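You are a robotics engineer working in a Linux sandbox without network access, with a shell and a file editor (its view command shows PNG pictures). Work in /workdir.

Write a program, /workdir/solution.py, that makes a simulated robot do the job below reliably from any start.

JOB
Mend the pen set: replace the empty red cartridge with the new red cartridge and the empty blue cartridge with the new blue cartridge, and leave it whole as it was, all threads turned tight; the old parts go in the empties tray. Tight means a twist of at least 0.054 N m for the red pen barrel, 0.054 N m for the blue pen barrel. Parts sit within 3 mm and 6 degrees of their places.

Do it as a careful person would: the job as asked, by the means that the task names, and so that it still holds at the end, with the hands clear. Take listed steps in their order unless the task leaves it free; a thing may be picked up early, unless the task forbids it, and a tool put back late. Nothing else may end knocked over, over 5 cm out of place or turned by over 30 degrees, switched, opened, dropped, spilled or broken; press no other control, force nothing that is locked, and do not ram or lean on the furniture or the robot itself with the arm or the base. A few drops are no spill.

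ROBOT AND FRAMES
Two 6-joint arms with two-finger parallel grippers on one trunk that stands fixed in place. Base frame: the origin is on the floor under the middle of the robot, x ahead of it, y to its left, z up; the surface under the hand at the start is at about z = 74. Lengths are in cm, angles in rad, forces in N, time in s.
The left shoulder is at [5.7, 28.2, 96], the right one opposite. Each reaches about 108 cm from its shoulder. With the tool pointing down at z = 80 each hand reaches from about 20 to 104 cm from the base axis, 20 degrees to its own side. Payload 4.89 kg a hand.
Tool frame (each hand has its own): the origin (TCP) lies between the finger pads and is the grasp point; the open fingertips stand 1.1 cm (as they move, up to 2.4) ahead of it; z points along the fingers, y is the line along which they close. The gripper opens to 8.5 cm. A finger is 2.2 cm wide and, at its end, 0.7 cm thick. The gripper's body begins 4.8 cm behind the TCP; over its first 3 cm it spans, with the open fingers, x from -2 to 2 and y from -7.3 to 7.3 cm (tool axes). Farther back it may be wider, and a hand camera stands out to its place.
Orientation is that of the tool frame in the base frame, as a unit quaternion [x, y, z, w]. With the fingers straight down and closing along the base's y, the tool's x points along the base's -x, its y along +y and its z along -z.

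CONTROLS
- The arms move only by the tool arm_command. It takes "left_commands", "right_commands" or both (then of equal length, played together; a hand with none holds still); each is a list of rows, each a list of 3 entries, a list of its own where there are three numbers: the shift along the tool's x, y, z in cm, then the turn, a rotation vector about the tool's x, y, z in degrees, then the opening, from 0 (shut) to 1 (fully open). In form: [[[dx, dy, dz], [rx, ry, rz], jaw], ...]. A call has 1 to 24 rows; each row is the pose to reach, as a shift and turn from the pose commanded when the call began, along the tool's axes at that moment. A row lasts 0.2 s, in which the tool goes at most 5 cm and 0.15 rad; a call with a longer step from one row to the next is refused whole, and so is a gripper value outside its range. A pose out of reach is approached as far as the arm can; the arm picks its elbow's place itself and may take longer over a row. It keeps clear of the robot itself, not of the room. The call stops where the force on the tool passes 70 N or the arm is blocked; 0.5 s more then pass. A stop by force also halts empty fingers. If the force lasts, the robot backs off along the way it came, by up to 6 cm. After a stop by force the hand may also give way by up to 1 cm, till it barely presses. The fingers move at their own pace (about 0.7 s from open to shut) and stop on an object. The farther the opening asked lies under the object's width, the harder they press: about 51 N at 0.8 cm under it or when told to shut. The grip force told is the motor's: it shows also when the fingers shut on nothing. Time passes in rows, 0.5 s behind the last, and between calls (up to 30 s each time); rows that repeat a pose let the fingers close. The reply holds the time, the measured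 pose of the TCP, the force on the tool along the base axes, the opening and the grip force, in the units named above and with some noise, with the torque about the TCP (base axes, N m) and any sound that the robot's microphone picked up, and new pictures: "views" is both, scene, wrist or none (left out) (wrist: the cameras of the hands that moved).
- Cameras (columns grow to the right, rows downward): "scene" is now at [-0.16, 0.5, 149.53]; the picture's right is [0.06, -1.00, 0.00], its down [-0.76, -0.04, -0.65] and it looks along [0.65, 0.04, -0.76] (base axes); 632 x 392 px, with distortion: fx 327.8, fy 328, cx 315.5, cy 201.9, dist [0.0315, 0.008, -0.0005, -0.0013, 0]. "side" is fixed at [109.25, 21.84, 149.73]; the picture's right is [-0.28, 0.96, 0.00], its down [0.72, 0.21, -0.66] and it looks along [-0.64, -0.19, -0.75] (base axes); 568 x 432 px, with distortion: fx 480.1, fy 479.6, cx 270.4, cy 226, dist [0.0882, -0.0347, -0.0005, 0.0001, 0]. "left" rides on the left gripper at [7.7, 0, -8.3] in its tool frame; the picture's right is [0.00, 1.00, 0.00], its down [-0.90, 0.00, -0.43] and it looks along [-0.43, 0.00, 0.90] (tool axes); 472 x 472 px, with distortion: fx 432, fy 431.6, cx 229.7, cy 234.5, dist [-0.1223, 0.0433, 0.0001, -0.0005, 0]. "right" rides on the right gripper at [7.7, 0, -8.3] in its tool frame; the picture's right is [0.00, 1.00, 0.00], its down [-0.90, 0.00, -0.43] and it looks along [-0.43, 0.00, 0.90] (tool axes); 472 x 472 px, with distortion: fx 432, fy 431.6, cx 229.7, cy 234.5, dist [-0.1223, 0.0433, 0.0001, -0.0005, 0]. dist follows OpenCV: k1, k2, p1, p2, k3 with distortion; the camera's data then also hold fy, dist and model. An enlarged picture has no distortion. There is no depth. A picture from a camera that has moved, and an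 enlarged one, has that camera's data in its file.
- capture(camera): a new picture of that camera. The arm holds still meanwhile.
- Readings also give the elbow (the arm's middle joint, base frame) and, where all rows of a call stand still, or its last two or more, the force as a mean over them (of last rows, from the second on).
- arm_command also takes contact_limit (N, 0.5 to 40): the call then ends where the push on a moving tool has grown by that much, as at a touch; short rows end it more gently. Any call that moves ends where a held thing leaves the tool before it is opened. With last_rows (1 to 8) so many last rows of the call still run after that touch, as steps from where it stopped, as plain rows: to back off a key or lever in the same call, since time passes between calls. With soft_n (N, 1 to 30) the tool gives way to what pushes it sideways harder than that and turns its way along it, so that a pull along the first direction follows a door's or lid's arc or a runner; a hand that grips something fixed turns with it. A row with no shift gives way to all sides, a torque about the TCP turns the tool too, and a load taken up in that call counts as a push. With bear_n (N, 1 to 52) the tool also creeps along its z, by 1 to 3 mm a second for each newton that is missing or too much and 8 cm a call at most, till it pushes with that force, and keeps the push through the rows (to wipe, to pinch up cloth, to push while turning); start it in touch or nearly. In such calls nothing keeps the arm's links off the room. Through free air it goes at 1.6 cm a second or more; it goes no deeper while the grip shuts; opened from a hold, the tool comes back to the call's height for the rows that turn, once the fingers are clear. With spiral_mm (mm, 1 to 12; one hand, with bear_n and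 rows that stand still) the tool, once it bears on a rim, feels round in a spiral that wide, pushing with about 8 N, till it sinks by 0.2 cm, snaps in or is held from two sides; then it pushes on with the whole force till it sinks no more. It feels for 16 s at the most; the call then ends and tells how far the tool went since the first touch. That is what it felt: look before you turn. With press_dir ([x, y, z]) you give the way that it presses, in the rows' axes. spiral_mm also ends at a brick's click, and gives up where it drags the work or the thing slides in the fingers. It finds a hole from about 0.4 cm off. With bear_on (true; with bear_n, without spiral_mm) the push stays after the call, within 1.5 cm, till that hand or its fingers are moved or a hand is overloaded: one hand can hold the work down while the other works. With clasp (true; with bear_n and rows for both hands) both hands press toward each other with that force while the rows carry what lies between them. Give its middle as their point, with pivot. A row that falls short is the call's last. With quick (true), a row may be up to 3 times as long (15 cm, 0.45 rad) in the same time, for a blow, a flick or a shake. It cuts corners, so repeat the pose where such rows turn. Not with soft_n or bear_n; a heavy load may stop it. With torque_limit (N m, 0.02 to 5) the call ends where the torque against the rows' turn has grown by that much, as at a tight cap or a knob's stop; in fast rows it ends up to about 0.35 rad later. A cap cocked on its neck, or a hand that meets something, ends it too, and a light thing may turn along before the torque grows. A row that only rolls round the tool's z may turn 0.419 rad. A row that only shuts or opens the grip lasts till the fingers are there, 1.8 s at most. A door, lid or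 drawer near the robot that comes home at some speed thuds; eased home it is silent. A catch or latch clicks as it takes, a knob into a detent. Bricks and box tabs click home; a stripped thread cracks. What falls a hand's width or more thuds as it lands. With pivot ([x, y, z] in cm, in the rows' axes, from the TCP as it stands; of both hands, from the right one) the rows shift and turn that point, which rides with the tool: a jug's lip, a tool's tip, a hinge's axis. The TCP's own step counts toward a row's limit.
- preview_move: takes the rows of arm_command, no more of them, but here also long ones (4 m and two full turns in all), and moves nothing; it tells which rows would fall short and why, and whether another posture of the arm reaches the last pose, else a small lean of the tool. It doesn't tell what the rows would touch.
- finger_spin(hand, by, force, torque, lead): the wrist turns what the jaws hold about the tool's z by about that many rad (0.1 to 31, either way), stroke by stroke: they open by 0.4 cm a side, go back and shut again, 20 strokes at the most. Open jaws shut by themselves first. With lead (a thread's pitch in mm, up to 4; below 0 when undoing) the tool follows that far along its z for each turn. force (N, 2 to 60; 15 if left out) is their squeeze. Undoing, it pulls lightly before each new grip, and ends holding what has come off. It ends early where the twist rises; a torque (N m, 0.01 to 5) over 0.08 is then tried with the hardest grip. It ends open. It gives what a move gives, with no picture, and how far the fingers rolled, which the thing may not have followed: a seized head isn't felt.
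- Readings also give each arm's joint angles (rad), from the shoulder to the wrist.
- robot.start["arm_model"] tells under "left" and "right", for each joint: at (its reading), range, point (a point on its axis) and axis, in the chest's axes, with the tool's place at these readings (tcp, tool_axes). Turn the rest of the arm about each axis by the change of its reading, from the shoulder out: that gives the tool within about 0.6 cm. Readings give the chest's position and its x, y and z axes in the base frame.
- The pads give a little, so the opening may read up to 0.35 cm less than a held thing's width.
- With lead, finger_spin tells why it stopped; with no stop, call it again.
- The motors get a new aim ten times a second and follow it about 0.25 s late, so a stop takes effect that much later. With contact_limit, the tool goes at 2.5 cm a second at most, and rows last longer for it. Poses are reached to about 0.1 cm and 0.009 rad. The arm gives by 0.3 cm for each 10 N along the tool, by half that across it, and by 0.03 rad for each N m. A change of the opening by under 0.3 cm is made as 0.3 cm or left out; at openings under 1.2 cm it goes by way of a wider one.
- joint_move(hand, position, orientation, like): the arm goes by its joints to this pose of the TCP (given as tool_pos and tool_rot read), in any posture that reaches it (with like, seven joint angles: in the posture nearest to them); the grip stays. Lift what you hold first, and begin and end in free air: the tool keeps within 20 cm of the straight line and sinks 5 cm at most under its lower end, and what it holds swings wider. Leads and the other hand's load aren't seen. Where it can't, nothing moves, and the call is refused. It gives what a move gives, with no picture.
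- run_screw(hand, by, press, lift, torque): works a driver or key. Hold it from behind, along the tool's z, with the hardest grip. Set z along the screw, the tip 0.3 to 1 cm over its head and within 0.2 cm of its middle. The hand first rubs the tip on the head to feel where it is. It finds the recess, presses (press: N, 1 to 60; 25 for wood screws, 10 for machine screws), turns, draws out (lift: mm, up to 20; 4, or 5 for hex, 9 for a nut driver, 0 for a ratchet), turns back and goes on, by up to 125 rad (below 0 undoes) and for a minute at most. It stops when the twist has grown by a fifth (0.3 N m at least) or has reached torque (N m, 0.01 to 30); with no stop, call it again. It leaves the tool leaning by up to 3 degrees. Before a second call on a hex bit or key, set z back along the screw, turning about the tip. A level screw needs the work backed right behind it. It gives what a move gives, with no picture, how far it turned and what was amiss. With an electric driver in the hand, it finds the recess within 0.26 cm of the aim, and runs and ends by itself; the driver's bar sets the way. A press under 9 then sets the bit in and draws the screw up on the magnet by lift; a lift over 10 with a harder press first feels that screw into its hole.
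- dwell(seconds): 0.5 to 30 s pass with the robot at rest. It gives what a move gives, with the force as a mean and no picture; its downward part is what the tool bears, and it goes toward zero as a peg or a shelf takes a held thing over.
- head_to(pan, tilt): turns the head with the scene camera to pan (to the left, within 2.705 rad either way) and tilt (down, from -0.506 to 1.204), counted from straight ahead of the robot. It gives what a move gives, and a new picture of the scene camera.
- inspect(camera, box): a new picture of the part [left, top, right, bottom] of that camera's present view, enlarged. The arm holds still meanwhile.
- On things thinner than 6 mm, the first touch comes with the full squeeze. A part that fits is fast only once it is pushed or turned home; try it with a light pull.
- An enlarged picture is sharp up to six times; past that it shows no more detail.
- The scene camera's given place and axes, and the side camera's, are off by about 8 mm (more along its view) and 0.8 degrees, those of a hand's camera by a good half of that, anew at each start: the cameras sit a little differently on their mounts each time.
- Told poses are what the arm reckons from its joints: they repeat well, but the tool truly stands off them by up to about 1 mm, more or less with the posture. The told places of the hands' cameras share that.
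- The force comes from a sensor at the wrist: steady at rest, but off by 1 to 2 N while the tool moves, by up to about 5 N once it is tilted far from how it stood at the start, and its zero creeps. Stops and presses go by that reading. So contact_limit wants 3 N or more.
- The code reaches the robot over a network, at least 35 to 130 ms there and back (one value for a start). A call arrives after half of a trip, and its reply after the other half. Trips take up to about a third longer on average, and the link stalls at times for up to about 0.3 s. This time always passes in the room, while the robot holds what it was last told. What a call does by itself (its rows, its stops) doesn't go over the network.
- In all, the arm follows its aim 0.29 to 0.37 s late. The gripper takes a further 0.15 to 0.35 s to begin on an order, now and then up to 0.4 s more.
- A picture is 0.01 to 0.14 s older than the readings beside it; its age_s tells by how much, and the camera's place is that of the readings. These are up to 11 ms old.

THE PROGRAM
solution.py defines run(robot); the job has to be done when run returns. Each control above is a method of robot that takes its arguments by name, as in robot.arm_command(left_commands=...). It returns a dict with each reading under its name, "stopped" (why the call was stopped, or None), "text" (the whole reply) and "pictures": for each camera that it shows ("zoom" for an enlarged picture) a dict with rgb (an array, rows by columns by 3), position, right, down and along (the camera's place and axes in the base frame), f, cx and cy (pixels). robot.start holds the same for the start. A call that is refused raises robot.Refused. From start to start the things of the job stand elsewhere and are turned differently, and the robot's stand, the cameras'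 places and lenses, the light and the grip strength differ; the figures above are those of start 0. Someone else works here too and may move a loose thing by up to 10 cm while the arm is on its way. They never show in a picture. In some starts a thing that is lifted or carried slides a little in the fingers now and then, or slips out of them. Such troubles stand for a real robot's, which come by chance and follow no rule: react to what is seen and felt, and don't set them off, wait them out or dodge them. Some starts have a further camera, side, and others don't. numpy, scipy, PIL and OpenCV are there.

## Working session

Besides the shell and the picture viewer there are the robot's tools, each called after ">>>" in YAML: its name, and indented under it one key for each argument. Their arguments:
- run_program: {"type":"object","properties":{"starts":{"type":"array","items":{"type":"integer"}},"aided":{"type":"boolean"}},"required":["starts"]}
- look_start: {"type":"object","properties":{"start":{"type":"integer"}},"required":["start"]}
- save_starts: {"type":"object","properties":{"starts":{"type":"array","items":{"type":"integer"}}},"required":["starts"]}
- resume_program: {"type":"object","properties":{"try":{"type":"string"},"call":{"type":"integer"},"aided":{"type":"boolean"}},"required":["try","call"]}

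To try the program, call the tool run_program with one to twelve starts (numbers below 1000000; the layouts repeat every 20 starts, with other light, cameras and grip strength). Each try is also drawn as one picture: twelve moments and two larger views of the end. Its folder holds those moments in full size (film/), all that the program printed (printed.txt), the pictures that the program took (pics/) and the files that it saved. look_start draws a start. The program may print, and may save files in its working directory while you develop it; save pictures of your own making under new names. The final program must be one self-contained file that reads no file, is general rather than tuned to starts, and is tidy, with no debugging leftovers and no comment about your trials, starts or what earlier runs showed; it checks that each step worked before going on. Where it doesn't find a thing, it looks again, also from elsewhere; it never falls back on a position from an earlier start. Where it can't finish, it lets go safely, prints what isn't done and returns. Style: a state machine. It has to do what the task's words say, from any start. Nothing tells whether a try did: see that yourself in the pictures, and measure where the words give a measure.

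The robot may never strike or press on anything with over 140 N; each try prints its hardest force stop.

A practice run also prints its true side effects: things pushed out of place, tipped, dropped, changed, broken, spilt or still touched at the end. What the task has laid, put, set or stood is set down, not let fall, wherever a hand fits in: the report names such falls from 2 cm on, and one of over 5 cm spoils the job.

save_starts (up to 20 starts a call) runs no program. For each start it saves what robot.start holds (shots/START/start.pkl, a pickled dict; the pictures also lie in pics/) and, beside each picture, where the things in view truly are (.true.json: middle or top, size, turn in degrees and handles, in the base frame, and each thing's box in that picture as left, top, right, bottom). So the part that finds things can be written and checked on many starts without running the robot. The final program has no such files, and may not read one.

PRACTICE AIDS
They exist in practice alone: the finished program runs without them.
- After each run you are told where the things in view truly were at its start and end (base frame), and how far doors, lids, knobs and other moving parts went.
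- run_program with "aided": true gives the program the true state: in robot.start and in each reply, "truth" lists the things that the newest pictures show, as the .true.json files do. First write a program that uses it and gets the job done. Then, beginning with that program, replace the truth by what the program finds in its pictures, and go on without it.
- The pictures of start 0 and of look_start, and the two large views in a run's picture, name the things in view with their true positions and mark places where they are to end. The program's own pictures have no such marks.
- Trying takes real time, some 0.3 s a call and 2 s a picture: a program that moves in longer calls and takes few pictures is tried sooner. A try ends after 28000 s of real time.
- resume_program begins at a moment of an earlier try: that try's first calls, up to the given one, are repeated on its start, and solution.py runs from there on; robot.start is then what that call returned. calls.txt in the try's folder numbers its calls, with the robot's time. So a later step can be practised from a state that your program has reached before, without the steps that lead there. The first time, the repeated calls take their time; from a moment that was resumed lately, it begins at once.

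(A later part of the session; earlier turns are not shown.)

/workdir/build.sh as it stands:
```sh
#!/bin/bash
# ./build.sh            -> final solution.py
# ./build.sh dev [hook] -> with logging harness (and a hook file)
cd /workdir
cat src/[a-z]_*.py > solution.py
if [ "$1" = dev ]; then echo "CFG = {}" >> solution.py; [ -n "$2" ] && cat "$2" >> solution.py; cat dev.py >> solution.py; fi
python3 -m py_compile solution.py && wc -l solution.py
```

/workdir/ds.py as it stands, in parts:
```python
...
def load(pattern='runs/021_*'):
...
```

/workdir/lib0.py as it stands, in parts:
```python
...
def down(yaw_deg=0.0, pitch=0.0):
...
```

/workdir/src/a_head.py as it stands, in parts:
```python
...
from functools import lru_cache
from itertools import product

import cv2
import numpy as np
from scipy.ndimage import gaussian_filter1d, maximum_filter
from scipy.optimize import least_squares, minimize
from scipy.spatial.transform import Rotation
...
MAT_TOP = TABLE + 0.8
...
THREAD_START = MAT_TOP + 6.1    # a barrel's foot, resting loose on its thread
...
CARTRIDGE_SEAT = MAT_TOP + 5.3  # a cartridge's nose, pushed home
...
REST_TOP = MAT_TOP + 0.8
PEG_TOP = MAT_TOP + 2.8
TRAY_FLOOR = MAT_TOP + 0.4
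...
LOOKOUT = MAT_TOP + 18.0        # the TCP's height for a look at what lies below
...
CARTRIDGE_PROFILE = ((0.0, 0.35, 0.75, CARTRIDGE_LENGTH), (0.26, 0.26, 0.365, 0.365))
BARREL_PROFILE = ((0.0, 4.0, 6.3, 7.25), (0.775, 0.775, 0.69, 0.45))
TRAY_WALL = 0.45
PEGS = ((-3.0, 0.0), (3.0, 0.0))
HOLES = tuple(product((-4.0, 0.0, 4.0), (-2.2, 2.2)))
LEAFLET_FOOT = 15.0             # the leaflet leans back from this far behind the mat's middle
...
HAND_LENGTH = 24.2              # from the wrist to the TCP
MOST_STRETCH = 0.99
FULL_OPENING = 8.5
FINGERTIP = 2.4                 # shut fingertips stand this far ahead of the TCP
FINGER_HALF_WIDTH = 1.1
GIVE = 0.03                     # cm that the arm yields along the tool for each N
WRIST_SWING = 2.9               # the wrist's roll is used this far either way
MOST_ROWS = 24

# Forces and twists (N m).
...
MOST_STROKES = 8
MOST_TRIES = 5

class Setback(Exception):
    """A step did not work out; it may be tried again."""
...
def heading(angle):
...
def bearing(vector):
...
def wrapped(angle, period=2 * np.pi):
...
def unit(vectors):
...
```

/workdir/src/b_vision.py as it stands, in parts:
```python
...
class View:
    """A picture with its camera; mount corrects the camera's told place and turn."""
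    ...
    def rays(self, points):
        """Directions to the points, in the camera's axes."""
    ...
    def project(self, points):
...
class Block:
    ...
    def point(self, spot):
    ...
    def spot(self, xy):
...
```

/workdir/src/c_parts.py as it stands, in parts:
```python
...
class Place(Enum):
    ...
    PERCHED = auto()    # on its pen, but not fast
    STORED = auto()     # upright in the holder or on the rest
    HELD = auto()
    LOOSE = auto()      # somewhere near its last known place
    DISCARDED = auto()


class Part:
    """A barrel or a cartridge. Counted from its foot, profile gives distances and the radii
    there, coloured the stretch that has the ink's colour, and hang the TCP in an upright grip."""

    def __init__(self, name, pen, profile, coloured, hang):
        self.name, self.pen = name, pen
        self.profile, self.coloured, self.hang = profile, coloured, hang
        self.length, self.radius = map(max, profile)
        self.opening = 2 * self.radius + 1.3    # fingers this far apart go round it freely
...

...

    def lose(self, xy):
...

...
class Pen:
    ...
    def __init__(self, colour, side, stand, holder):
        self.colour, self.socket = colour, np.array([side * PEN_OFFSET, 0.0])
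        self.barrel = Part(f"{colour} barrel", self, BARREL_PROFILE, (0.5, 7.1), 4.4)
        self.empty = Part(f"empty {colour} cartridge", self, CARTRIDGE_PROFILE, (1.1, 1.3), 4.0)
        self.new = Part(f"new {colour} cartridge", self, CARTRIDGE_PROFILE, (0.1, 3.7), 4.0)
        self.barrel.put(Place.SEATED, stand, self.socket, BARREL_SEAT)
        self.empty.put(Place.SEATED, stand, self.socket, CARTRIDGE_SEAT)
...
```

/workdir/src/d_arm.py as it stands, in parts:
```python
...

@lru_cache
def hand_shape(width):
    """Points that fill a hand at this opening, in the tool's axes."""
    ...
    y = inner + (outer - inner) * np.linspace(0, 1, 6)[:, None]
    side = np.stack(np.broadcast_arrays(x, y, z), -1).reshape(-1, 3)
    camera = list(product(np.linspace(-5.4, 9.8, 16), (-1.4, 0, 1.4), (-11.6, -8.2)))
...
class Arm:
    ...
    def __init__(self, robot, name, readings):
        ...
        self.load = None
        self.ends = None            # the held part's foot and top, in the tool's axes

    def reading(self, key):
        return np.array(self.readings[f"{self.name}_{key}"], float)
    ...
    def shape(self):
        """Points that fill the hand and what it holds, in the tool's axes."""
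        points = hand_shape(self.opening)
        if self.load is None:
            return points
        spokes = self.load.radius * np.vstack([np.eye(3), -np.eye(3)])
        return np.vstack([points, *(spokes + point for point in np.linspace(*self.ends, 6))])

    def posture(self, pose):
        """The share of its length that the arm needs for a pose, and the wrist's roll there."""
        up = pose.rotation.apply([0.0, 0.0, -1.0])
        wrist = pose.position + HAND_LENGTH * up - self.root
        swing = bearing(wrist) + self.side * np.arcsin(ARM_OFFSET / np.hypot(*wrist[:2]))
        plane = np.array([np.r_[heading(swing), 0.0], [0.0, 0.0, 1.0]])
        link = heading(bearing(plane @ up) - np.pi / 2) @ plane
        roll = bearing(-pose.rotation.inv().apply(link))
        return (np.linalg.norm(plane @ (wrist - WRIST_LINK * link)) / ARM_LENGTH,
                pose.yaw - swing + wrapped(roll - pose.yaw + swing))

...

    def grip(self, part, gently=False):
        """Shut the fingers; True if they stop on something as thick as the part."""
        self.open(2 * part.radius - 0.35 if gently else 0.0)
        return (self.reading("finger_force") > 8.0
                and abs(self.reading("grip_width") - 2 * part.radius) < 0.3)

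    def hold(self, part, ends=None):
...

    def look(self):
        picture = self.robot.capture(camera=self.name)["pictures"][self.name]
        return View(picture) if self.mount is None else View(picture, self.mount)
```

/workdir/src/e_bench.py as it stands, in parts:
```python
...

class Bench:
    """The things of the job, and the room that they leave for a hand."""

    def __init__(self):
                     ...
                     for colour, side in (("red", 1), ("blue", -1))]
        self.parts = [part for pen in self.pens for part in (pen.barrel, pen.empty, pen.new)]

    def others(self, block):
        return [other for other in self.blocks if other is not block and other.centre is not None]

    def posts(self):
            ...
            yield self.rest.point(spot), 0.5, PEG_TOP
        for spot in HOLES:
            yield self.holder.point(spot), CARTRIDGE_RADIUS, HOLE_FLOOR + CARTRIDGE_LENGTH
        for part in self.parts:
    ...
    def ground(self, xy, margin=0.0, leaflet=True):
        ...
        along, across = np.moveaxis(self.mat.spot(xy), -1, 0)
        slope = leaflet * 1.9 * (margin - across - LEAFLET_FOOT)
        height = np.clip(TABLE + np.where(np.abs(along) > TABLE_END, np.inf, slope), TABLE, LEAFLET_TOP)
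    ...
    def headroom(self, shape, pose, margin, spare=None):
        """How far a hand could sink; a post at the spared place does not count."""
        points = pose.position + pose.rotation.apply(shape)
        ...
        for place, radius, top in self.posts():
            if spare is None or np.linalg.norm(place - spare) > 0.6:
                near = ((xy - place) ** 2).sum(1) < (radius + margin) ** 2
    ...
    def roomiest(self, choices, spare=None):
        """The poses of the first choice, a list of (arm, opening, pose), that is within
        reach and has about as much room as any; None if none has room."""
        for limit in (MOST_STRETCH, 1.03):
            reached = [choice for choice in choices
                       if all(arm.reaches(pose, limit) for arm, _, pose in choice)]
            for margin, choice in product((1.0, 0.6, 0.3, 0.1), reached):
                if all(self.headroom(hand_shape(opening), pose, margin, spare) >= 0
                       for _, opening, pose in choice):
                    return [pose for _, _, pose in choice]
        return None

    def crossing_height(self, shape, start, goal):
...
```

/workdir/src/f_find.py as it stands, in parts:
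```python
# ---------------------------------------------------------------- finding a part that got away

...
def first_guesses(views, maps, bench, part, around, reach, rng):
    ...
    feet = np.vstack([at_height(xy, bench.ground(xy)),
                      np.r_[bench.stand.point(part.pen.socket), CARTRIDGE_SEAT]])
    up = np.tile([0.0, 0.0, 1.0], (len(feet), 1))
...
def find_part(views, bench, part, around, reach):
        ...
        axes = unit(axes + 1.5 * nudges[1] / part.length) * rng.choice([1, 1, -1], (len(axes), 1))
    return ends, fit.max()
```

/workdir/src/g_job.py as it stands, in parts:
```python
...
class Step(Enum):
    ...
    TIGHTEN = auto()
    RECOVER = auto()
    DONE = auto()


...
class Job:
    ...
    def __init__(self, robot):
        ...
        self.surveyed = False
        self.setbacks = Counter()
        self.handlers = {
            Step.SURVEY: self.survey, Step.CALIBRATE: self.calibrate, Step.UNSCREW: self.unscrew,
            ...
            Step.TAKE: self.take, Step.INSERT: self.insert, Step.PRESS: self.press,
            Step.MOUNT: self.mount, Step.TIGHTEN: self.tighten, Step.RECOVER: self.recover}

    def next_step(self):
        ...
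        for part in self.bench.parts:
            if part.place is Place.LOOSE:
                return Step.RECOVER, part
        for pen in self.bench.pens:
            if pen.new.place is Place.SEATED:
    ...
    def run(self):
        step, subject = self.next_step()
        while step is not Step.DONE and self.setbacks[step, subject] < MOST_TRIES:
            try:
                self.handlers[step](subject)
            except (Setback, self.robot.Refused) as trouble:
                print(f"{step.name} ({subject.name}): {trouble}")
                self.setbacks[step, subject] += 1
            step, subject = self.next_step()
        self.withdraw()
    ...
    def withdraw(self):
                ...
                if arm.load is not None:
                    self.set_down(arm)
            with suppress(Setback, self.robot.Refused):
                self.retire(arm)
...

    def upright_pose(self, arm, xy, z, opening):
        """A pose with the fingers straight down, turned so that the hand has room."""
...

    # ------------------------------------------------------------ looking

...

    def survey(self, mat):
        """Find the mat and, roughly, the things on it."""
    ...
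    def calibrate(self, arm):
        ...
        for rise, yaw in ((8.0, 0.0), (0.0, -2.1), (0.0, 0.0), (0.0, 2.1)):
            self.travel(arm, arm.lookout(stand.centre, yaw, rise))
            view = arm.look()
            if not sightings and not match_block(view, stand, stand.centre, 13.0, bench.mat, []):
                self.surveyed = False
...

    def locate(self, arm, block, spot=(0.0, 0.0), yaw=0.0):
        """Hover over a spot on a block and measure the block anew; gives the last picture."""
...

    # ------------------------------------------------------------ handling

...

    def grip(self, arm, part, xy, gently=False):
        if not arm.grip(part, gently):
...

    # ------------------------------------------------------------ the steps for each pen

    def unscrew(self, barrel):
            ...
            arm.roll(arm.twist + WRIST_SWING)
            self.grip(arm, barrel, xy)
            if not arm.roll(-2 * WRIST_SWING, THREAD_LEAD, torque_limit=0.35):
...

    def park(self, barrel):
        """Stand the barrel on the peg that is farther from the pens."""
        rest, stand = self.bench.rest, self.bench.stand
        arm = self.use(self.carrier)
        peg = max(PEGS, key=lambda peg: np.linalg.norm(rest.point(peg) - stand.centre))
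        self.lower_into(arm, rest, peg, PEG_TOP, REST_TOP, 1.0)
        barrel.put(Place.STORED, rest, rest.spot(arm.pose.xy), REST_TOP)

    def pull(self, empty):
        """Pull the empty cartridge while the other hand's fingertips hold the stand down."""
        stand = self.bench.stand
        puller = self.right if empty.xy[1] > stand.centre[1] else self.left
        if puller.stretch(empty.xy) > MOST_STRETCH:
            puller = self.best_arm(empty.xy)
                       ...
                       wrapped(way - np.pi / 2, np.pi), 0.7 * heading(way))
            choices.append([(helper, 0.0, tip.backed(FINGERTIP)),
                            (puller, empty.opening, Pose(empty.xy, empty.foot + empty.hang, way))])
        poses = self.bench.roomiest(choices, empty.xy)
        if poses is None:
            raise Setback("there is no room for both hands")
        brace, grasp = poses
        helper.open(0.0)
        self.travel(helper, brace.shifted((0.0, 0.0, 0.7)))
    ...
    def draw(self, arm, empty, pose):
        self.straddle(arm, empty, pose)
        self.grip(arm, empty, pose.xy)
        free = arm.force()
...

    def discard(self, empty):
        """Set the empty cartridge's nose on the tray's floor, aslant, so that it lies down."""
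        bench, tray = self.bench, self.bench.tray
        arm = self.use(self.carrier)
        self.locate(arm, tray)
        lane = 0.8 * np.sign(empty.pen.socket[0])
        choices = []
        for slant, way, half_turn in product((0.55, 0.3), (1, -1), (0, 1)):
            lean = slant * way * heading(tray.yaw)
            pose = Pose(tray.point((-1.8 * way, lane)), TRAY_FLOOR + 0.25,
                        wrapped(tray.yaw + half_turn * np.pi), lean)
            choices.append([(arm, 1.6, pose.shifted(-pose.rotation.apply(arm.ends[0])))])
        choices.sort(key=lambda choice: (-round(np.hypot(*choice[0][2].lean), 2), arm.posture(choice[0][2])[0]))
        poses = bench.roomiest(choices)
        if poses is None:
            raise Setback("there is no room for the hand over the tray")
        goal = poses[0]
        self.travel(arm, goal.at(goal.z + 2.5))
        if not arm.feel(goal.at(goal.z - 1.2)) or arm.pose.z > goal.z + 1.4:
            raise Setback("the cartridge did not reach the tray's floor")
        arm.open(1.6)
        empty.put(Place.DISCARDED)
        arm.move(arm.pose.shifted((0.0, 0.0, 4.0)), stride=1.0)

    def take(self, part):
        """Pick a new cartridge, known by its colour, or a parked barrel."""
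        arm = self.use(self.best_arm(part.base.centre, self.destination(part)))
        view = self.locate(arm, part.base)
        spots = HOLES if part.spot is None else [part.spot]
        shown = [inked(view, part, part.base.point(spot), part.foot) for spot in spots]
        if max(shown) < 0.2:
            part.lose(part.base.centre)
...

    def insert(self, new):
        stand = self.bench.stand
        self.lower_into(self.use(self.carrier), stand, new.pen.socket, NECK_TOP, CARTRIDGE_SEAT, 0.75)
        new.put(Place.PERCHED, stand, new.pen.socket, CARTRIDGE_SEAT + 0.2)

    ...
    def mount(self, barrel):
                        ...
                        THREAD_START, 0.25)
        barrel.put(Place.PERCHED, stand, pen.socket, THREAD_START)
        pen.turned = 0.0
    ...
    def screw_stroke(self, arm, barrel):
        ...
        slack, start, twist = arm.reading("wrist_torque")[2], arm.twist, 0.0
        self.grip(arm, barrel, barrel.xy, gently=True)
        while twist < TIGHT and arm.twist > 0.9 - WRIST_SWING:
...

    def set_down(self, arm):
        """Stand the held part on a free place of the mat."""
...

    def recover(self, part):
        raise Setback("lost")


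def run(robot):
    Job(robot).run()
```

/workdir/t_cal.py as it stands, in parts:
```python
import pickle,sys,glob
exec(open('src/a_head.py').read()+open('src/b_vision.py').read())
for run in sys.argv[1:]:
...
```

View /workdir/start0/pics/000_scene.png

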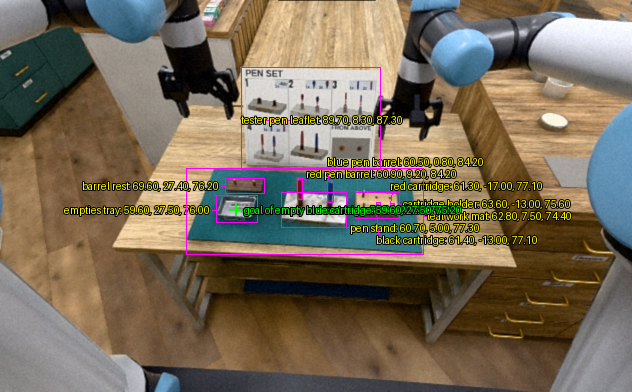

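```bash
cd /workdir && rm -rf src_bak2 && cp -r src src_bak2 && python3 - <<'EOF'
import re
def sub(path, old, new, count=1):
    s=open(path).read(); assert s.count(old)>=1, (path, old); 
    if count==1: assert s.count(old)==1, (path, old, s.count(old))
    open(path,'w').write(s.replace(old,new))
A='src/a_head.py'
sub(A,"from scipy.ndimage import gaussian_filter1d, maximum_filter\nfrom scipy.optimize import least_squares, minimize","from scipy.ndimage import gaussian_filter1d\nfrom scipy.optimize import least_squares")
sub(A,"MOST_STRETCH = 0.99\n","EASY_STRETCH, MOST_STRETCH = 0.99, 1.03     # shares of the arm's length, at the highest carry\n")
sub(A,"MOST_ROWS = 24\n","MOST_TIP = 0.85                 # the hand leans this far at the most\nMOST_ROWS = 24\n")
sub(A,"MOST_TRIES = 5","MOST_TRIES = 10")
for f in ('src/d_arm.py','src/e_bench.py','src/g_job.py'):
    s=open(f).read().replace('MOST_STRETCH','EASY_STRETCH').replace('(EASY_STRETCH, 1.03)','(EASY_STRETCH, MOST_STRETCH)'); open(f,'w').write(s)

C='src/c_parts.py'
sub(C,"    HELD = auto()\n","    HELD = auto()\n    FETCHED = auto()    # held, but to be gripped anew before it can be used\n")
sub(C,"    STORED = auto()     # upright in the holder or on the rest","    STORED = auto()     # upright in the holder, on the rest or on the mat")

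D='src/d_arm.py'
sub(D,'''@lru_cache
def hand_shape(width):''','''def fingertip(width):
    """How far the fingertips stand ahead of the TCP at this opening."""
    return np.interp(width, (0.0, 2.5, 4.8, 7.3, FULL_OPENING), (FINGERTIP, 2.35, 2.1, 1.5, 1.1))


@lru_cache
def hand_shape(width):''')
sub(D,"    side = np.stack(np.broadcast_arrays(x, y, z), -1).reshape(-1, 3)","    side = np.stack(np.broadcast_arrays(x, y, np.minimum(z, fingertip(width))), -1).reshape(-1, 3)")
sub(D,'''        self.ends = None            # the held part's foot and top, in the tool's axes
''','''        self.ends = None            # the held part's foot and top, in the tool's axes
        self.span = None            # how wide it is between the fingers
''')
sub(D,'''        points = hand_shape(self.opening)
        if self.load is None:
            return points
        spokes = self.load.radius * np.vstack([np.eye(3), -np.eye(3)])
        return np.vstack([points, *(spokes + point for point in np.linspace(*self.ends, 6))])
''','''        if self.load is None:
            return hand_shape(self.opening)
        spokes = self.load.radius * np.vstack([np.eye(3), -np.eye(3)])
        return np.vstack([hand_shape(self.span), *(spokes + point for point in np.linspace(*self.ends, 6))])

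    def load_axis(self, yaw, tip):
        """The way from the held part's foot to its top, with the hand so turned and tipped."""
        return tipped(np.zeros(2), 0.0, yaw, tip).rotation.apply(unit(self.ends[1] - self.ends[0]))

    def resting(self, xy, floor, yaw, tip):
        """The tipped pose that has the held part over xy, and it or the fingers near the floor."""
        pose = tipped(xy, floor + 0.1, yaw, tip)
        return pose.shifted(-np.r_[pose.rotation.apply(self.ends)[:, :2].mean(0),
                                   pose.rotation.apply(self.shape())[:, 2].min()])
''')
sub(D,'''    def grip(self, part, gently=False):
        """Shut the fingers; True if they stop on something as thick as the part."""
        self.open(2 * part.radius - 0.35 if gently else 0.0)
        return (self.reading("finger_force") > 8.0
                and abs(self.reading("grip_width") - 2 * part.radius) < 0.3)
''','''    def grip(self, span, gently=False):
        """Shut the fingers; True if they stop on something about that wide."""
        self.open(span - 0.35 if gently else 0.0)
        self.span = span
        return self.reading("finger_force") > 8.0 and abs(self.reading("grip_width") - span) < 0.3
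''')
sub(D,'''    def look(self):
        picture = self.robot.capture(camera=self.name)["pictures"][self.name]
        return View(picture) if self.mount is None else View(picture, self.mount)
''','''    def look(self):
        picture = self.robot.capture(camera=self.name)["pictures"][self.name]
        return View(picture) if self.mount is None else View(picture, self.mount)

    def enlarge(self, view, point, reach):
        """An enlarged picture of what lies within reach of a point in the present view."""
        half, size = reach * view.focal / view.rays(point)[2], np.array(view.image.shape[1::-1])
        middle = np.clip(view.project(point), half, size - half)
        box = np.r_[middle - half, middle + half].astype(int).tolist()
        return View(self.robot.inspect(camera=self.name, box=box)["pictures"]["zoom"], self.mount)
''')

E='src/e_bench.py'
sub(E,'''        self.parts = [part for pen in self.pens for part in (pen.barrel, pen.empty, pen.new)]
''','''        self.parts = [part for pen in self.pens for part in (pen.barrel, pen.empty, pen.new)]
        self.holes = set(HOLES)     # those that may have a cartridge in them
        self.leaflet_foot = LEAFLET_FOOT
''')
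sub(E,"        for spot in HOLES:\n","        for spot in self.holes:\n")
sub(E,"(margin - across - LEAFLET_FOOT)","(margin - across - self.leaflet_foot)")
sub(E,'''how far a hand could sink'''.capitalize()+'''; a post at the spared place does not count."""''','''How far a hand could sink; posts at the spared places do not count."""''')
sub(E,"np.linalg.norm(place - spare) > 0.6:","np.linalg.norm(place - spare, axis=-1).min() > 0.6:")
sub(E,'''        """The poses of the first choice, a list of (arm, opening, pose), that is within
        reach and has about as much room as any; None if none has room."""
        for limit in (EASY_STRETCH, MOST_STRETCH):
            reached = [choice for choice in choices
                       if all(arm.reaches(pose, limit) for arm, _, pose in choice)]
            for margin, choice in product((1.0, 0.6, 0.3, 0.1), reached):
                if all(self.headroom(hand_shape(opening), pose, margin, spare) >= 0
                       for _, opening, pose in choice):
                    return [pose for _, _, pose in choice]
        return None
''','''        """The first choice, a list of stances, that is within reach and has about as much
        room as any; None if none has room."""
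        for limit in (EASY_STRETCH, MOST_STRETCH):
            reached = [choice for choice in choices
                       if all(arm.reaches(pose, limit) for arm, _, pose in choice)]
            for margin, choice in product((1.0, 0.6, 0.3, 0.1), reached):
                if all(self.headroom(hand_shape(opening), pose, margin, spare) >= 0
                       for _, opening, pose in choice):
                    return choice
        return None
''')
sub(E,'''class Bench:
''','''class Stance(NamedTuple):
    arm: Arm
    opening: float
    pose: Pose


class Bench:
''')
sub(A,"from itertools import product\n","from itertools import product\nfrom typing import NamedTuple\n")
EOF
cat reach.py | head -40; ls shots | head -30; ls shots/0 shots/0/pics
```

```text
import pickle,numpy as np
from st1 import truth
d=pickle.load(open('shots/0/start.pkl','rb'))
for h in('left','right'):
    m=d['arm_model'][h]; P=np.array(m['point']); A=np.array(m['axis'])
    def dist(i,j):
        v=P[j]-P[i]; return np.linalg.norm(v-A[i]*(v@A[i]))
    print(h,P[0],'a2 %.1f a3 %.1f'%(dist(1,3),dist(3,4)),'d4 %.1f'%((P[6]-P[0])@A[1]),'d5 %.1f'%((P[6]-P[4])@A[5]), m['range'][3])
def ext(side,p,z,lean=(0,0)):
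    w=np.r_[p,z]+24.2*np.r_[lean,np.sqrt(1-np.dot(lean,lean))]-[6,42*side,96]
    return np.hypot(np.sqrt(w[0]**2+w[1]**2-13.3**2)-10,w[2])
print('    L:red blue rest tray | R: red blue holder tray')
for s in range(20):
    T=truth(s); c=lambda n:np.array(T[n]['centre'][:2])
    print(s,'mat',c('teal work mat'),' '.join('%.0f'%ext(1,c(n),92.8) for n in('red pen barrel','blue pen barrel','barrel rest','empties tray')),'|',' '.join('%.0f'%ext(-1,c(n),92.8) for n in('red pen barrel','blue pen barrel','blue cartridge','empties tray')), 'tray',c('empties tray'))
0
1
10
11
12
13
14
15
16
17
18
19
2
3
4
5
6
7
8
9
shots/0:
pics
start.pkl

shots/0/pics:
000_left.json
000_left.png
000_left.true.json
000_right.json
000_right.png
000_right.true.json
000_scene.json
000_scene.png
000_scene.true.json
000_side.json
000_side.png
000_side.true.json
```

```bash
cd /workdir && python3 - <<'EOF'
def sub(path, old, new, count=1):
    s=open(path).read(); assert s.count(old)>=1, (path, old); 
    if count==1: assert s.count(old)==1, (path, old, s.count(old))
    open(path,'w').write(s.replace(old,new))
def between(path, a, b, new):
    s=open(path).read(); i=s.index(a); j=s.index(b,i); open(path,'w').write(s[:i]+new+s[j:])
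A='src/a_head.py'
sub(A,"FINGER_HALF_WIDTH = 1.1\n","FINGER_HALF_WIDTH = 1.1\nPLAY = 1.0                      # the fingers' opening beyond a part's width, in tight places\n")
C='src/c_parts.py'
sub(C,'''    there, coloured the stretch that has the ink's colour, and hang the TCP in an upright grip."""

    def __init__(self, name, pen, profile, coloured, hang):
        self.name, self.pen = name, pen
        self.profile, self.coloured, self.hang = profile, coloured, hang
''','''    there, coloured the stretch that has the ink's colour, and hang the TCP in an upright grip;
    perch is the height of its foot when it sits loose on its pen."""

    def __init__(self, name, pen, profile, coloured, hang, perch):
        self.name, self.pen = name, pen
        self.profile, self.coloured, self.hang, self.perch = profile, coloured, hang, perch
''')
sub(C,'''        self.barrel = Part(f"{colour} barrel", self, BARREL_PROFILE, (0.5, 7.1), 4.4)
        self.empty = Part(f"empty {colour} cartridge", self, CARTRIDGE_PROFILE, (1.1, 1.3), 4.0)
        self.new = Part(f"new {colour} cartridge", self, CARTRIDGE_PROFILE, (0.1, 3.7), 4.0)
''','''        self.barrel = Part(f"{colour} barrel", self, BARREL_PROFILE, (0.5, 7.1), 4.4, THREAD_START)
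        self.empty, self.new = (
            Part(f"{kind} {colour} cartridge", self, CARTRIDGE_PROFILE, coloured, 4.0, CARTRIDGE_SEAT + 0.2)
            for kind, coloured in (("empty", (1.1, 1.3)), ("new", (0.1, 3.7))))
''')
F='src/f_find.py'
sub(F,"# ---------------------------------------------------------------- finding a part that got away","# ---------------------------------------------------------------- a part that got away")
sub(F,"np.r_[bench.stand.point(part.pen.socket), CARTRIDGE_SEAT]])","np.r_[bench.stand.point(part.pen.socket), part.perch]])")
sub(F,'''    return ends, fit.max()
''','''    level = bench.ground(ends.mean(0)[:2], -0.2, leaflet=False) + part.radius
    if np.abs(ends[:, 2] - level).max() < 0.45:
        ends[:, 2] = level
    return ends, fit.max()


def grasps(arm, part, ends):
    """Stances round a part that lies or leans, the handiest first: across it, and if it is to
    be stood up, leaning toward its top; then, as beside a wall, from end to end."""
    axis = unit(ends[1] - ends[0])
    way, slope = bearing(axis), np.arccos(axis[2])
    over = np.r_[-axis[2] * heading(way), np.sin(slope)]
    tips = (0.0, 0.4, -0.4, 0.8, -0.8)
    if part is not part.pen.empty:
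        tips = (min(slope, 0.8), *tips)
    opening = 2 * part.radius + PLAY
    for tip, share, bite, turn in product(tips, (0.55, 0.8, 0.3), (1.5, 0.65, 0.25), (0, np.pi)):
        askew = slope - tip
        depth = FINGER_HALF_WIDTH * abs(np.cos(askew)) + abs(np.sin(askew))
        pad = ends[0] + share * part.length * axis + np.copysign(max(depth - bite, 0), np.sin(askew)) * over
        pose = Pose(pad[:2], pad[2], wrapped(way + turn), tip * heading(way))
        yield Stance(arm, opening, pose.backed(fingertip(opening) - 1.0))
    opening, middle = part.length + PLAY, ends.mean(0)
    for aside, turn in product((0.0, 0.5, -0.5, 0.95, -0.95), (np.pi / 2, -np.pi / 2)):
        if abs(axis[2]) < 0.25:
            yield Stance(arm, opening, Pose(middle[:2] + aside * heading(way + turn),
                                            middle[2] - part.radius + 0.12 + fingertip(opening),
                                            wrapped(way + turn)))
''')
G='src/g_job.py'
sub(G,"    RECOVER = auto()\n","    RECOVER = auto()\n    SET_DOWN = auto()\n")
sub(G,"        self.setbacks = Counter()\n","        self.tries = Counter()\n")
sub(G,"Step.MOUNT: self.mount, Step.TIGHTEN: self.tighten, Step.RECOVER: self.recover}","Step.MOUNT: self.mount, Step.TIGHTEN: self.tighten, Step.RECOVER: self.recover,\n            Step.SET_DOWN: self.set_down}")
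sub(G,'''            if part.place is Place.LOOSE:
                return Step.RECOVER, part
''','''            given_up = part is part.pen.empty and self.tries[Step.RECOVER, part] == MOST_TRIES
            if part.place is Place.LOOSE and not given_up:
                return Step.RECOVER, part
            if part.place is Place.FETCHED:
                return Step.SET_DOWN, part
''')
sub(G,'''        while step is not Step.DONE and self.setbacks[step, subject] < MOST_TRIES:
            try:
''','''        while step is not Step.DONE and self.tries[step, subject] < MOST_TRIES:
            self.tries[step, subject] += 1
            try:
''')
sub(G,"                self.setbacks[step, subject] += 1\n","")
sub(G,"                    self.set_down(arm)\n            with","                    self.set_down(arm.load)\n            with")
between(G,"    def upright_pose(","    # ------------------------------------------------------------ looking",'''    def choose(self, choices, spare=None):
        choice = self.bench.roomiest(choices, spare)
        if choice is None:
            raise Setback("there is no room for the hand")
        return choice

    def upright_pose(self, arm, xy, z, opening):
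        """A pose with the fingers straight down, turned so that the hand has room."""
        return self.choose([[Stance(arm, opening, Pose(xy, z, yaw))] for yaw in YAWS], xy)[0].pose

''')
sub(G,'''    def survey(self, mat):''','''    def hover(self, arm, xy, yaw, rise=0.0):
        """Point the hand at a place from well clear above it, and take a picture."""
        pose = arm.lookout(xy, yaw, rise)
        self.travel(arm, pose.at(pose.z + max(0.0, 1.0 - self.bench.headroom(arm.shape(), pose, 1.5))))
        return arm.look()

    def survey(self, mat):''')
sub(G,'''            self.travel(arm, arm.lookout(stand.centre, yaw, rise))
            view = arm.look()
''','''            view = self.hover(arm, stand.centre, yaw, rise)
''')
between(G,"    def locate(","    # ------------------------------------------------------------ handling",'''    def locate(self, arm, block, spot=np.zeros(2), yaw=0.0):
        """Hover over a spot on a block and measure the block anew; gives the last picture."""
        bench = self.bench
        for attempt, turn in enumerate((0.0, 0.0, 0.0, 0.8, -0.8)):
            expected = block.point(spot)
            low = attempt == 0 and arm.load is not None and block is not bench.stand
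            view = self.hover(arm, expected, np.clip(yaw + turn, YAWS.min(), YAWS.max()), -8.0 * low)
            found = fit_stand(view, block, spot) if block is bench.stand else fit_outline(view, block)
            if found and np.linalg.norm(block.point(spot) - expected) < 2.0:
                return view
            if not found and attempt != 2:
                view = self.hover(arm, expected, arm.aim.yaw, 15.0)
                match_block(view, block, block.centre, 13.0, bench.mat, bench.others(block))
            elif not found:
                self.retire(arm)
                any(match_block(view, block, bench.mat.centre, bench.mat.length / 2, bench.mat,
                                bench.others(block)) for view in self.head_views())
        raise Setback(f"the {block.name} was not found")

''')
between(G,"    def grip(self, arm, part, xy","    # ------------------------------------------------------------ the steps for each pen",'''    def grip(self, arm, part, span=None, gently=False):
        """Shut the fingers on a part, by its sides unless another span is given."""
        opening = arm.opening
        if not arm.grip(span or 2 * part.radius, gently):
            arm.open(opening)
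            part.lose(arm.pose.xy)
            raise Setback(f"the {part.name} is not between the fingers")

    def lift(self, arm, part, xy, foot):
        """Pick up an upright part; where there is room, a grip across centres it first."""
        z = foot + part.hang
        poses = [stance.pose for stance in self.bench.roomiest(
            [[Stance(arm, part.opening, Pose(xy, z, yaw + share * turn)) for share in (1.0, 0.5, 0.0)]
             for yaw in YAWS for turn in (np.pi / 2, -np.pi / 2)], xy) or ()
        ] or [self.upright_pose(arm, xy, z, part.opening)]
        self.straddle(arm, part, poses[0])
        if len(poses) > 1:
            self.grip(arm, part)
            arm.open(part.opening)
            arm.roll(poses[0].yaw - poses[-1].yaw)
        self.grip(arm, part)
        arm.hold(part)
        arm.move(poses[-1].at(z + 2.5), stride=1.0)

    def lower_into(self, arm, block, spot, entry, seat, slack):
        """Guide the held part's foot past the height entry, down to within slack of seat,
        and let go of it there."""
        part, hang = arm.load, arm.load.hang
        if arm.stretch(block.point(spot)) > MOST_STRETCH:
            part.put(Place.FETCHED)
            raise Setback(f"the {block.name} is too far for the {arm.name} arm")
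        goal = self.upright_pose(arm, block.point(spot), seat + hang, part.opening)
        self.locate(arm, block, spot, goal.yaw)
        goal = self.upright_pose(arm, block.point(spot), seat + hang, part.opening)
        self.travel(arm, goal.at(entry + hang + 0.9))
        touched = arm.feel(goal.at(goal.z - 0.6))
        for _ in range(2):
            if touched and arm.pose.z > goal.z + slack:
                arm.stay(4, bear_n=8.0, spiral_mm=3.5)
        if not touched or arm.pose.z > goal.z + slack:
            part.put(Place.FETCHED)
            arm.move(arm.pose.at(entry + hang + 1.2), stride=1.0)
            raise Setback(f"the {part.name} did not go into its place")
        arm.open(part.opening)

    def let_down(self, choices):
        """Lower the held part by the roomiest choice till it touches, and let go of it."""
        arm, opening, goal = self.choose(choices)[0]
        self.travel(arm, goal.at(goal.z + 2.0))
        arm.feel(goal.at(goal.z - 2.5))
        if arm.pose.z > goal.z + 1.2:
            raise Setback(f"the {arm.load.name} met something on its way down")
        middle = arm.pose.position + arm.pose.rotation.apply(arm.ends.mean(0))
        arm.load.lose(middle[:2])
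        arm.open(opening)
        arm.follow(arm.aim.at(LOOKOUT), 1.5)

''')
s=open(G).read()
s=s.replace("self.grip(arm, barrel, xy)","self.grip(arm, barrel)").replace("self.grip(arm, empty, pose.xy)","self.grip(arm, empty)").replace("self.grip(arm, barrel, barrel.xy, gently=True)","self.grip(arm, barrel, gently=True)")
open(G,'w').write(s)
between(G,"    def park(","    def pull(",'''    def park(self, barrel):
        """Stand the barrel on the peg that is farther from the pens; out of its reach, on the mat."""
        mat, rest, stand = self.bench.mat, self.bench.rest, self.bench.stand
        arm = self.use(self.carrier)
        peg = max(PEGS, key=lambda peg: np.linalg.norm(rest.point(peg) - stand.centre))
        if arm.stretch(rest.point(peg)) > MOST_STRETCH:
            self.set_down(barrel)
            barrel.put(Place.STORED, mat, mat.spot(barrel.last_seen), MAT_TOP)
        else:
            self.lower_into(arm, rest, peg, PEG_TOP, REST_TOP, 1.0)
            barrel.put(Place.STORED, rest, rest.spot(arm.pose.xy), REST_TOP)

''')
sub(G,'''            choices.append([(helper, 0.0, tip.backed(FINGERTIP)),
                            (puller, empty.opening, Pose(empty.xy, empty.foot + empty.hang, way))])
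        poses = self.bench.roomiest(choices, empty.xy)
        if poses is None:
            raise Setback("there is no room for both hands")
        brace, grasp = poses
''','''            choices.append([Stance(helper, 0.0, tip.backed(FINGERTIP)),
                            Stance(puller, empty.opening, Pose(empty.xy, empty.foot + empty.hang, way))])
        brace, grasp = (stance.pose for stance in self.choose(choices, empty.xy))
''')
between(G,"    def discard(","    def insert(",'''    def discard(self, empty):
        """Set the empty cartridge on the tray's floor, as flat as may be, so that it lies down."""
        arm, tray = self.use(self.carrier), self.bench.tray
        self.locate(arm, tray)
        lane = tray.point((0.0, 0.8 * np.sign(empty.pen.socket[0])))
        choices = []
        for tip in sorted((0.0, 0.3, -0.3, 0.55, -0.55),
                          key=lambda tip: round(abs(arm.load_axis(0.0, tip)[2]), 1)):
            for yaw in wrapped(tray.yaw + np.pi * np.array([0.0, 1.0, 0.5, -0.5])):
                choices.append([Stance(arm, arm.span + PLAY, arm.resting(lane, TRAY_FLOOR, yaw, tip))])
        self.let_down(choices)
        empty.put(Place.DISCARDED)

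    def take(self, part):
        """Pick a new cartridge, known by its colour, or a parked barrel."""
        if part.base is self.bench.mat:
            part.lose(part.xy)
            return
        arm = self.use(self.best_arm(part.base.centre, self.destination(part)))
        view = self.locate(arm, part.base)
        spots = sorted(self.bench.holes) if part.spot is None else [part.spot]
        shown = [inked(view, part, part.base.point(spot), part.foot) for spot in spots]
        if max(shown) < 0.2:
            part.lose(part.base.centre)
            raise Setback(f"the {part.name} does not show on the {part.base.name}")
        part.spot = spots[np.argmax(shown)]
        if part.base is self.bench.holder:
            self.bench.holes.discard(part.spot)
        self.lift(arm, part, part.xy, part.foot)

''')
sub(G,"new.put(Place.PERCHED, stand, new.pen.socket, CARTRIDGE_SEAT + 0.2)","new.put(Place.PERCHED, stand, new.pen.socket, new.perch)")
sub(G,"barrel.put(Place.PERCHED, stand, pen.socket, THREAD_START)","barrel.put(Place.PERCHED, stand, pen.socket, barrel.perch)")
between(G,"    def set_down(","def run(robot)",'''    def recover(self, part):
        """Find a loose part and pick it up, unless it sits on its pen."""
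        bench, pen = self.bench, part.pen
        for arm in self.arms:
            if arm.aim.z < LOOKOUT - 1.0:
                arm.follow(arm.aim.at(LOOKOUT), 1.5)
        arm = self.use(self.best_arm(part.last_seen, self.destination(part)))
        ends = self.search(arm, part)
        part.lose(ends.mean(0)[:2])
        arm = self.use(self.best_arm(part.last_seen, self.destination(part)))
        upright = unit(ends[1] - ends[0])[2] > 0.98
        if upright and np.linalg.norm(ends[0] - np.r_[bench.stand.point(pen.socket), part.perch]) < 0.8:
            going_on = part is pen.new or pen.new.place is Place.SEATED
            part.put(Place.PERCHED if going_on else Place.SEATED, bench.stand, pen.socket, part.perch)
        elif upright:
            self.lift(arm, part, part.last_seen, ends[0, 2])
        else:
            if part is pen.empty and bench.tray.covers(part.last_seen, -TRAY_WALL):
                part.put(Place.DISCARDED)
            self.fetch(arm, part, ends)

    def circle(self, arm, xy, rise=0.0):
        """Measure the blocks near a place, then give pictures of it from four sides."""
        for block in self.bench.blocks:
            if block.covers(xy, 6.0):
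                self.locate(arm, block)
        for yaw in (-2.1, -0.7, 0.7, 2.1):
            yield self.hover(arm, xy - 3.0 * heading(yaw), yaw, rise)

    def search(self, arm, part):
        """A loose part's foot and top: sought from ever higher up, confirmed from close by."""
        arm.open(FULL_OPENING)
        for rise in (0.0, 10.0, 20.0):
            views = list(self.circle(arm, part.last_seen, rise))
            middle = find_part(views, self.bench, part, part.last_seen, 15.0 + rise)[0].mean(0)
            views = [arm.enlarge(view, middle, part.length / 2 + 1.2) for view in self.circle(arm, middle[:2])]
            ends, fit = find_part(views, self.bench, part, middle[:2], 5.0)
            if fit > 1.05:
                return ends
        raise Setback(f"the {part.name} was not found")

    def fetch(self, arm, part, ends):
        """Pick up a part that lies or leans, with the fingertips just off the ground."""
        bench = self.bench
        behind = -bench.mat.spot(ends[:, :2])[:, 1].min() + part.radius
        bench.leaflet_foot = max(bench.leaflet_foot, behind)
        _, opening, pose = self.choose([[stance] for stance in grasps(arm, part, ends)],
                                       np.linspace(*ends[:, :2], 9))[0]
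        span, rise = opening - PLAY, ends[1] - ends[0]
        arm.open(opening)
        self.travel(arm, pose.at(pose.z + abs(rise[2]) + part.radius + 2.0))
        if arm.feel(pose.at(pose.z - 0.3), 0.3):
            if arm.pose.z > pose.z + 0.3:
                arm.follow(arm.aim.at(LOOKOUT), 1.5)
                raise Setback(f"the fingers met something beside the {part.name}")
            arm.move(arm.pose.shifted((0.0, 0.0, 0.1 + fingertip(span) - fingertip(opening))))
        self.grip(arm, part, span)
        arm.hold(part, ends)
        if part is not part.pen.empty:
            part.put(Place.FETCHED)
        out = unit(rise * rise[2]) if abs(rise[2]) > 0.5 * part.length else np.array([0.0, 0.0, 1.0])
        arm.move(arm.aim.shifted(2.0 * out), stride=1.0)

    def set_down(self, part):
        """Put the held part on the mat, where the arm that needs it can pick it anew: upright
        if the grip allows, or else lying so that the next grip will."""
        arm, taker = self.use(self.carrier), self.best_arm(self.bench.stand.point(part.pen.socket))
        tips = np.arange(-MOST_TIP, MOST_TIP, 0.01)
        uprightness = np.array([arm.load_axis(0.0, tip)[2] for tip in tips])
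        tip = tips[np.argmax(uprightness if uprightness.max() > 0.995
                             else -np.abs(uprightness) - 0.2 * np.abs(tips))]
        spots = [xy for xy in self.bench.free_spots(arm.pose.xy)
                 if max(arm.stretch(xy), taker.stretch(xy)) < 0.95]
        choices = []
        for xy, yaw in product(spots[:20], YAWS[np.round(np.degrees(YAWS)) % 30 == 0]):
            way = arm.load_axis(yaw, tip)[:2]
            choices.append([Stance(arm, arm.span + PLAY, arm.resting(xy, MAT_TOP, yaw, tip)),
                            Stance(taker, part.opening, Pose(xy, MAT_TOP + 2.6, wrapped(bearing(way), np.pi), 0.8 * way))])
        self.let_down(choices)


''')
EOF
./build.sh && cat st1.py | head -30; python3 -c "
import json;print(json.load(open('shots/0/pics/000_scene.true.json')))" | cut -c1-1500
```

```text
1487 solution.py
import pickle,json,glob
from vis0 import *
def truth(s):
    th={}
    for f in glob.glob(f'shots/{s}/pics/*.true.json'):
        for t in json.load(open(f))['things']:
            if 'centre' in t: th[t['name']]=t
    return th
if __name__=='__main__':
  S={}
  for s in range(20):
    d=pickle.load(open(f'shots/{s}/start.pkl','rb')); T=truth(s)
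    for cam in ('scene','left','right'):
        v=View(d['pictures'][cam])
        for n,z in (('teal work mat',74.8),('pen stand',77),('cartridge holder',76.5),('barrel rest',75.6),('empties tray',76.5)):
            t=T[n]; a=np.radians(t['yaw']); U,V=np.meshgrid(np.linspace(-.35,.35,25)*t['size'][0],np.linspace(-.25,.25,9)*t['size'][1])
            P=np.stack([t['centre'][0]+U*np.cos(a)-V*np.sin(a),t['centre'][1]+U*np.sin(a)+V*np.cos(a),0*U+z],-1)
            c=v.sample(P).reshape(-1,3); c=c[~np.isnan(c).any(1)]
            if 'mat' in n: c=c[c[:,1]>1.4*c[:,0]]
            if len(c)>100: S.setdefault((n,cam=='scene'),[]).append(np.median(c,0))
  for k,c in S.items():
    c=np.array(c); r,g,b=c.T
    f=lambda x:np.percentile(x,[0,10,50,90,100]).round(2)
    print(k,len(c),'\n   G',f(g),'warm',f((r-b)/(r+b+20)),'teal',f((np.minimum(g,b)-r)/(g+15)),'b/g',f(b/g))
{'time_s': 0.0, 'things': [{'name': 'pen stand', 'centre': [60.7, 5.0, 77.3], 'size': [18.0, 10.0, 5.0], 'yaw': -93.0, 'tilt': 0, 'foot_top_z': [74.8, 79.8], 'box': [281, 192, 346, 227]}, {'name': 'red nib section', 'centre': [60.9, 9.2, 79.3], 'size': [1.6, 1.5, 4.1], 'yaw': -93.0, 'tilt': 0, 'foot_top_z': [77.2, 81.3]}, {'name': 'red cartridge', 'centre': [61.3, -17.0, 77.1], 'size': [0.7, 0.7, 3.8], 'yaw': -91.0, 'tilt': 0, 'foot_top_z': [75.2, 79.0], 'box': [390, 203, 394, 211]}, {'name': 'red pen barrel', 'centre': [60.9, 9.2, 84.2], 'size': [1.6, 1.5, 7.2], 'yaw': -93.0, 'tilt': 0, 'foot_top_z': [80.6, 87.9], 'box': [297, 178, 302, 199]}, {'name': 'blue nib section', 'centre': [60.5, 0.8, 79.3], 'size': [1.6, 1.5, 4.1], 'yaw': -93.0, 'tilt': 0, 'foot_top_z': [77.2, 81.3]}, {'name': 'blue cartridge', 'centre': [65.8, -9.1, 77.1], 'size': [0.7, 0.7, 3.8], 'yaw': -91.0, 'tilt': 0, 'foot_top_z': [75.2, 79.0]},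 {'name': 'blue pen barrel', 'centre': [60.5, 0.8, 84.2], 'size': [1.6, 1.5, 7.2], 'yaw': -93.0, 'tilt': 0, 'foot_top_z': [80.6, 87.9], 'box': [327, 181, 333, 202]}, {'name': 'empties tray', 'top': [59.6, 27.5, 75.2], 'size': [9.2, 6.6], 'yaw': -91.0}, {'name': 'black cartridge', 'centre': [61.4, -13.0, 77.1], 'size': [0.7, 0.7, 3.8], 'yaw': -91.0, 'tilt': 0, 'foot_top_z': [75.2, 79.0], 'box': [376, 202, 380, 210]}, {'name': 'green cartridge', 'centre': [61.4, -9.0, 77.1], 'size': [0.7, 0.7, 3.8], 'yaw': -91.0, 'tilt': 0, 'foot_top_z': [75.2, 79.0]}, {'name': 'cartridg
```

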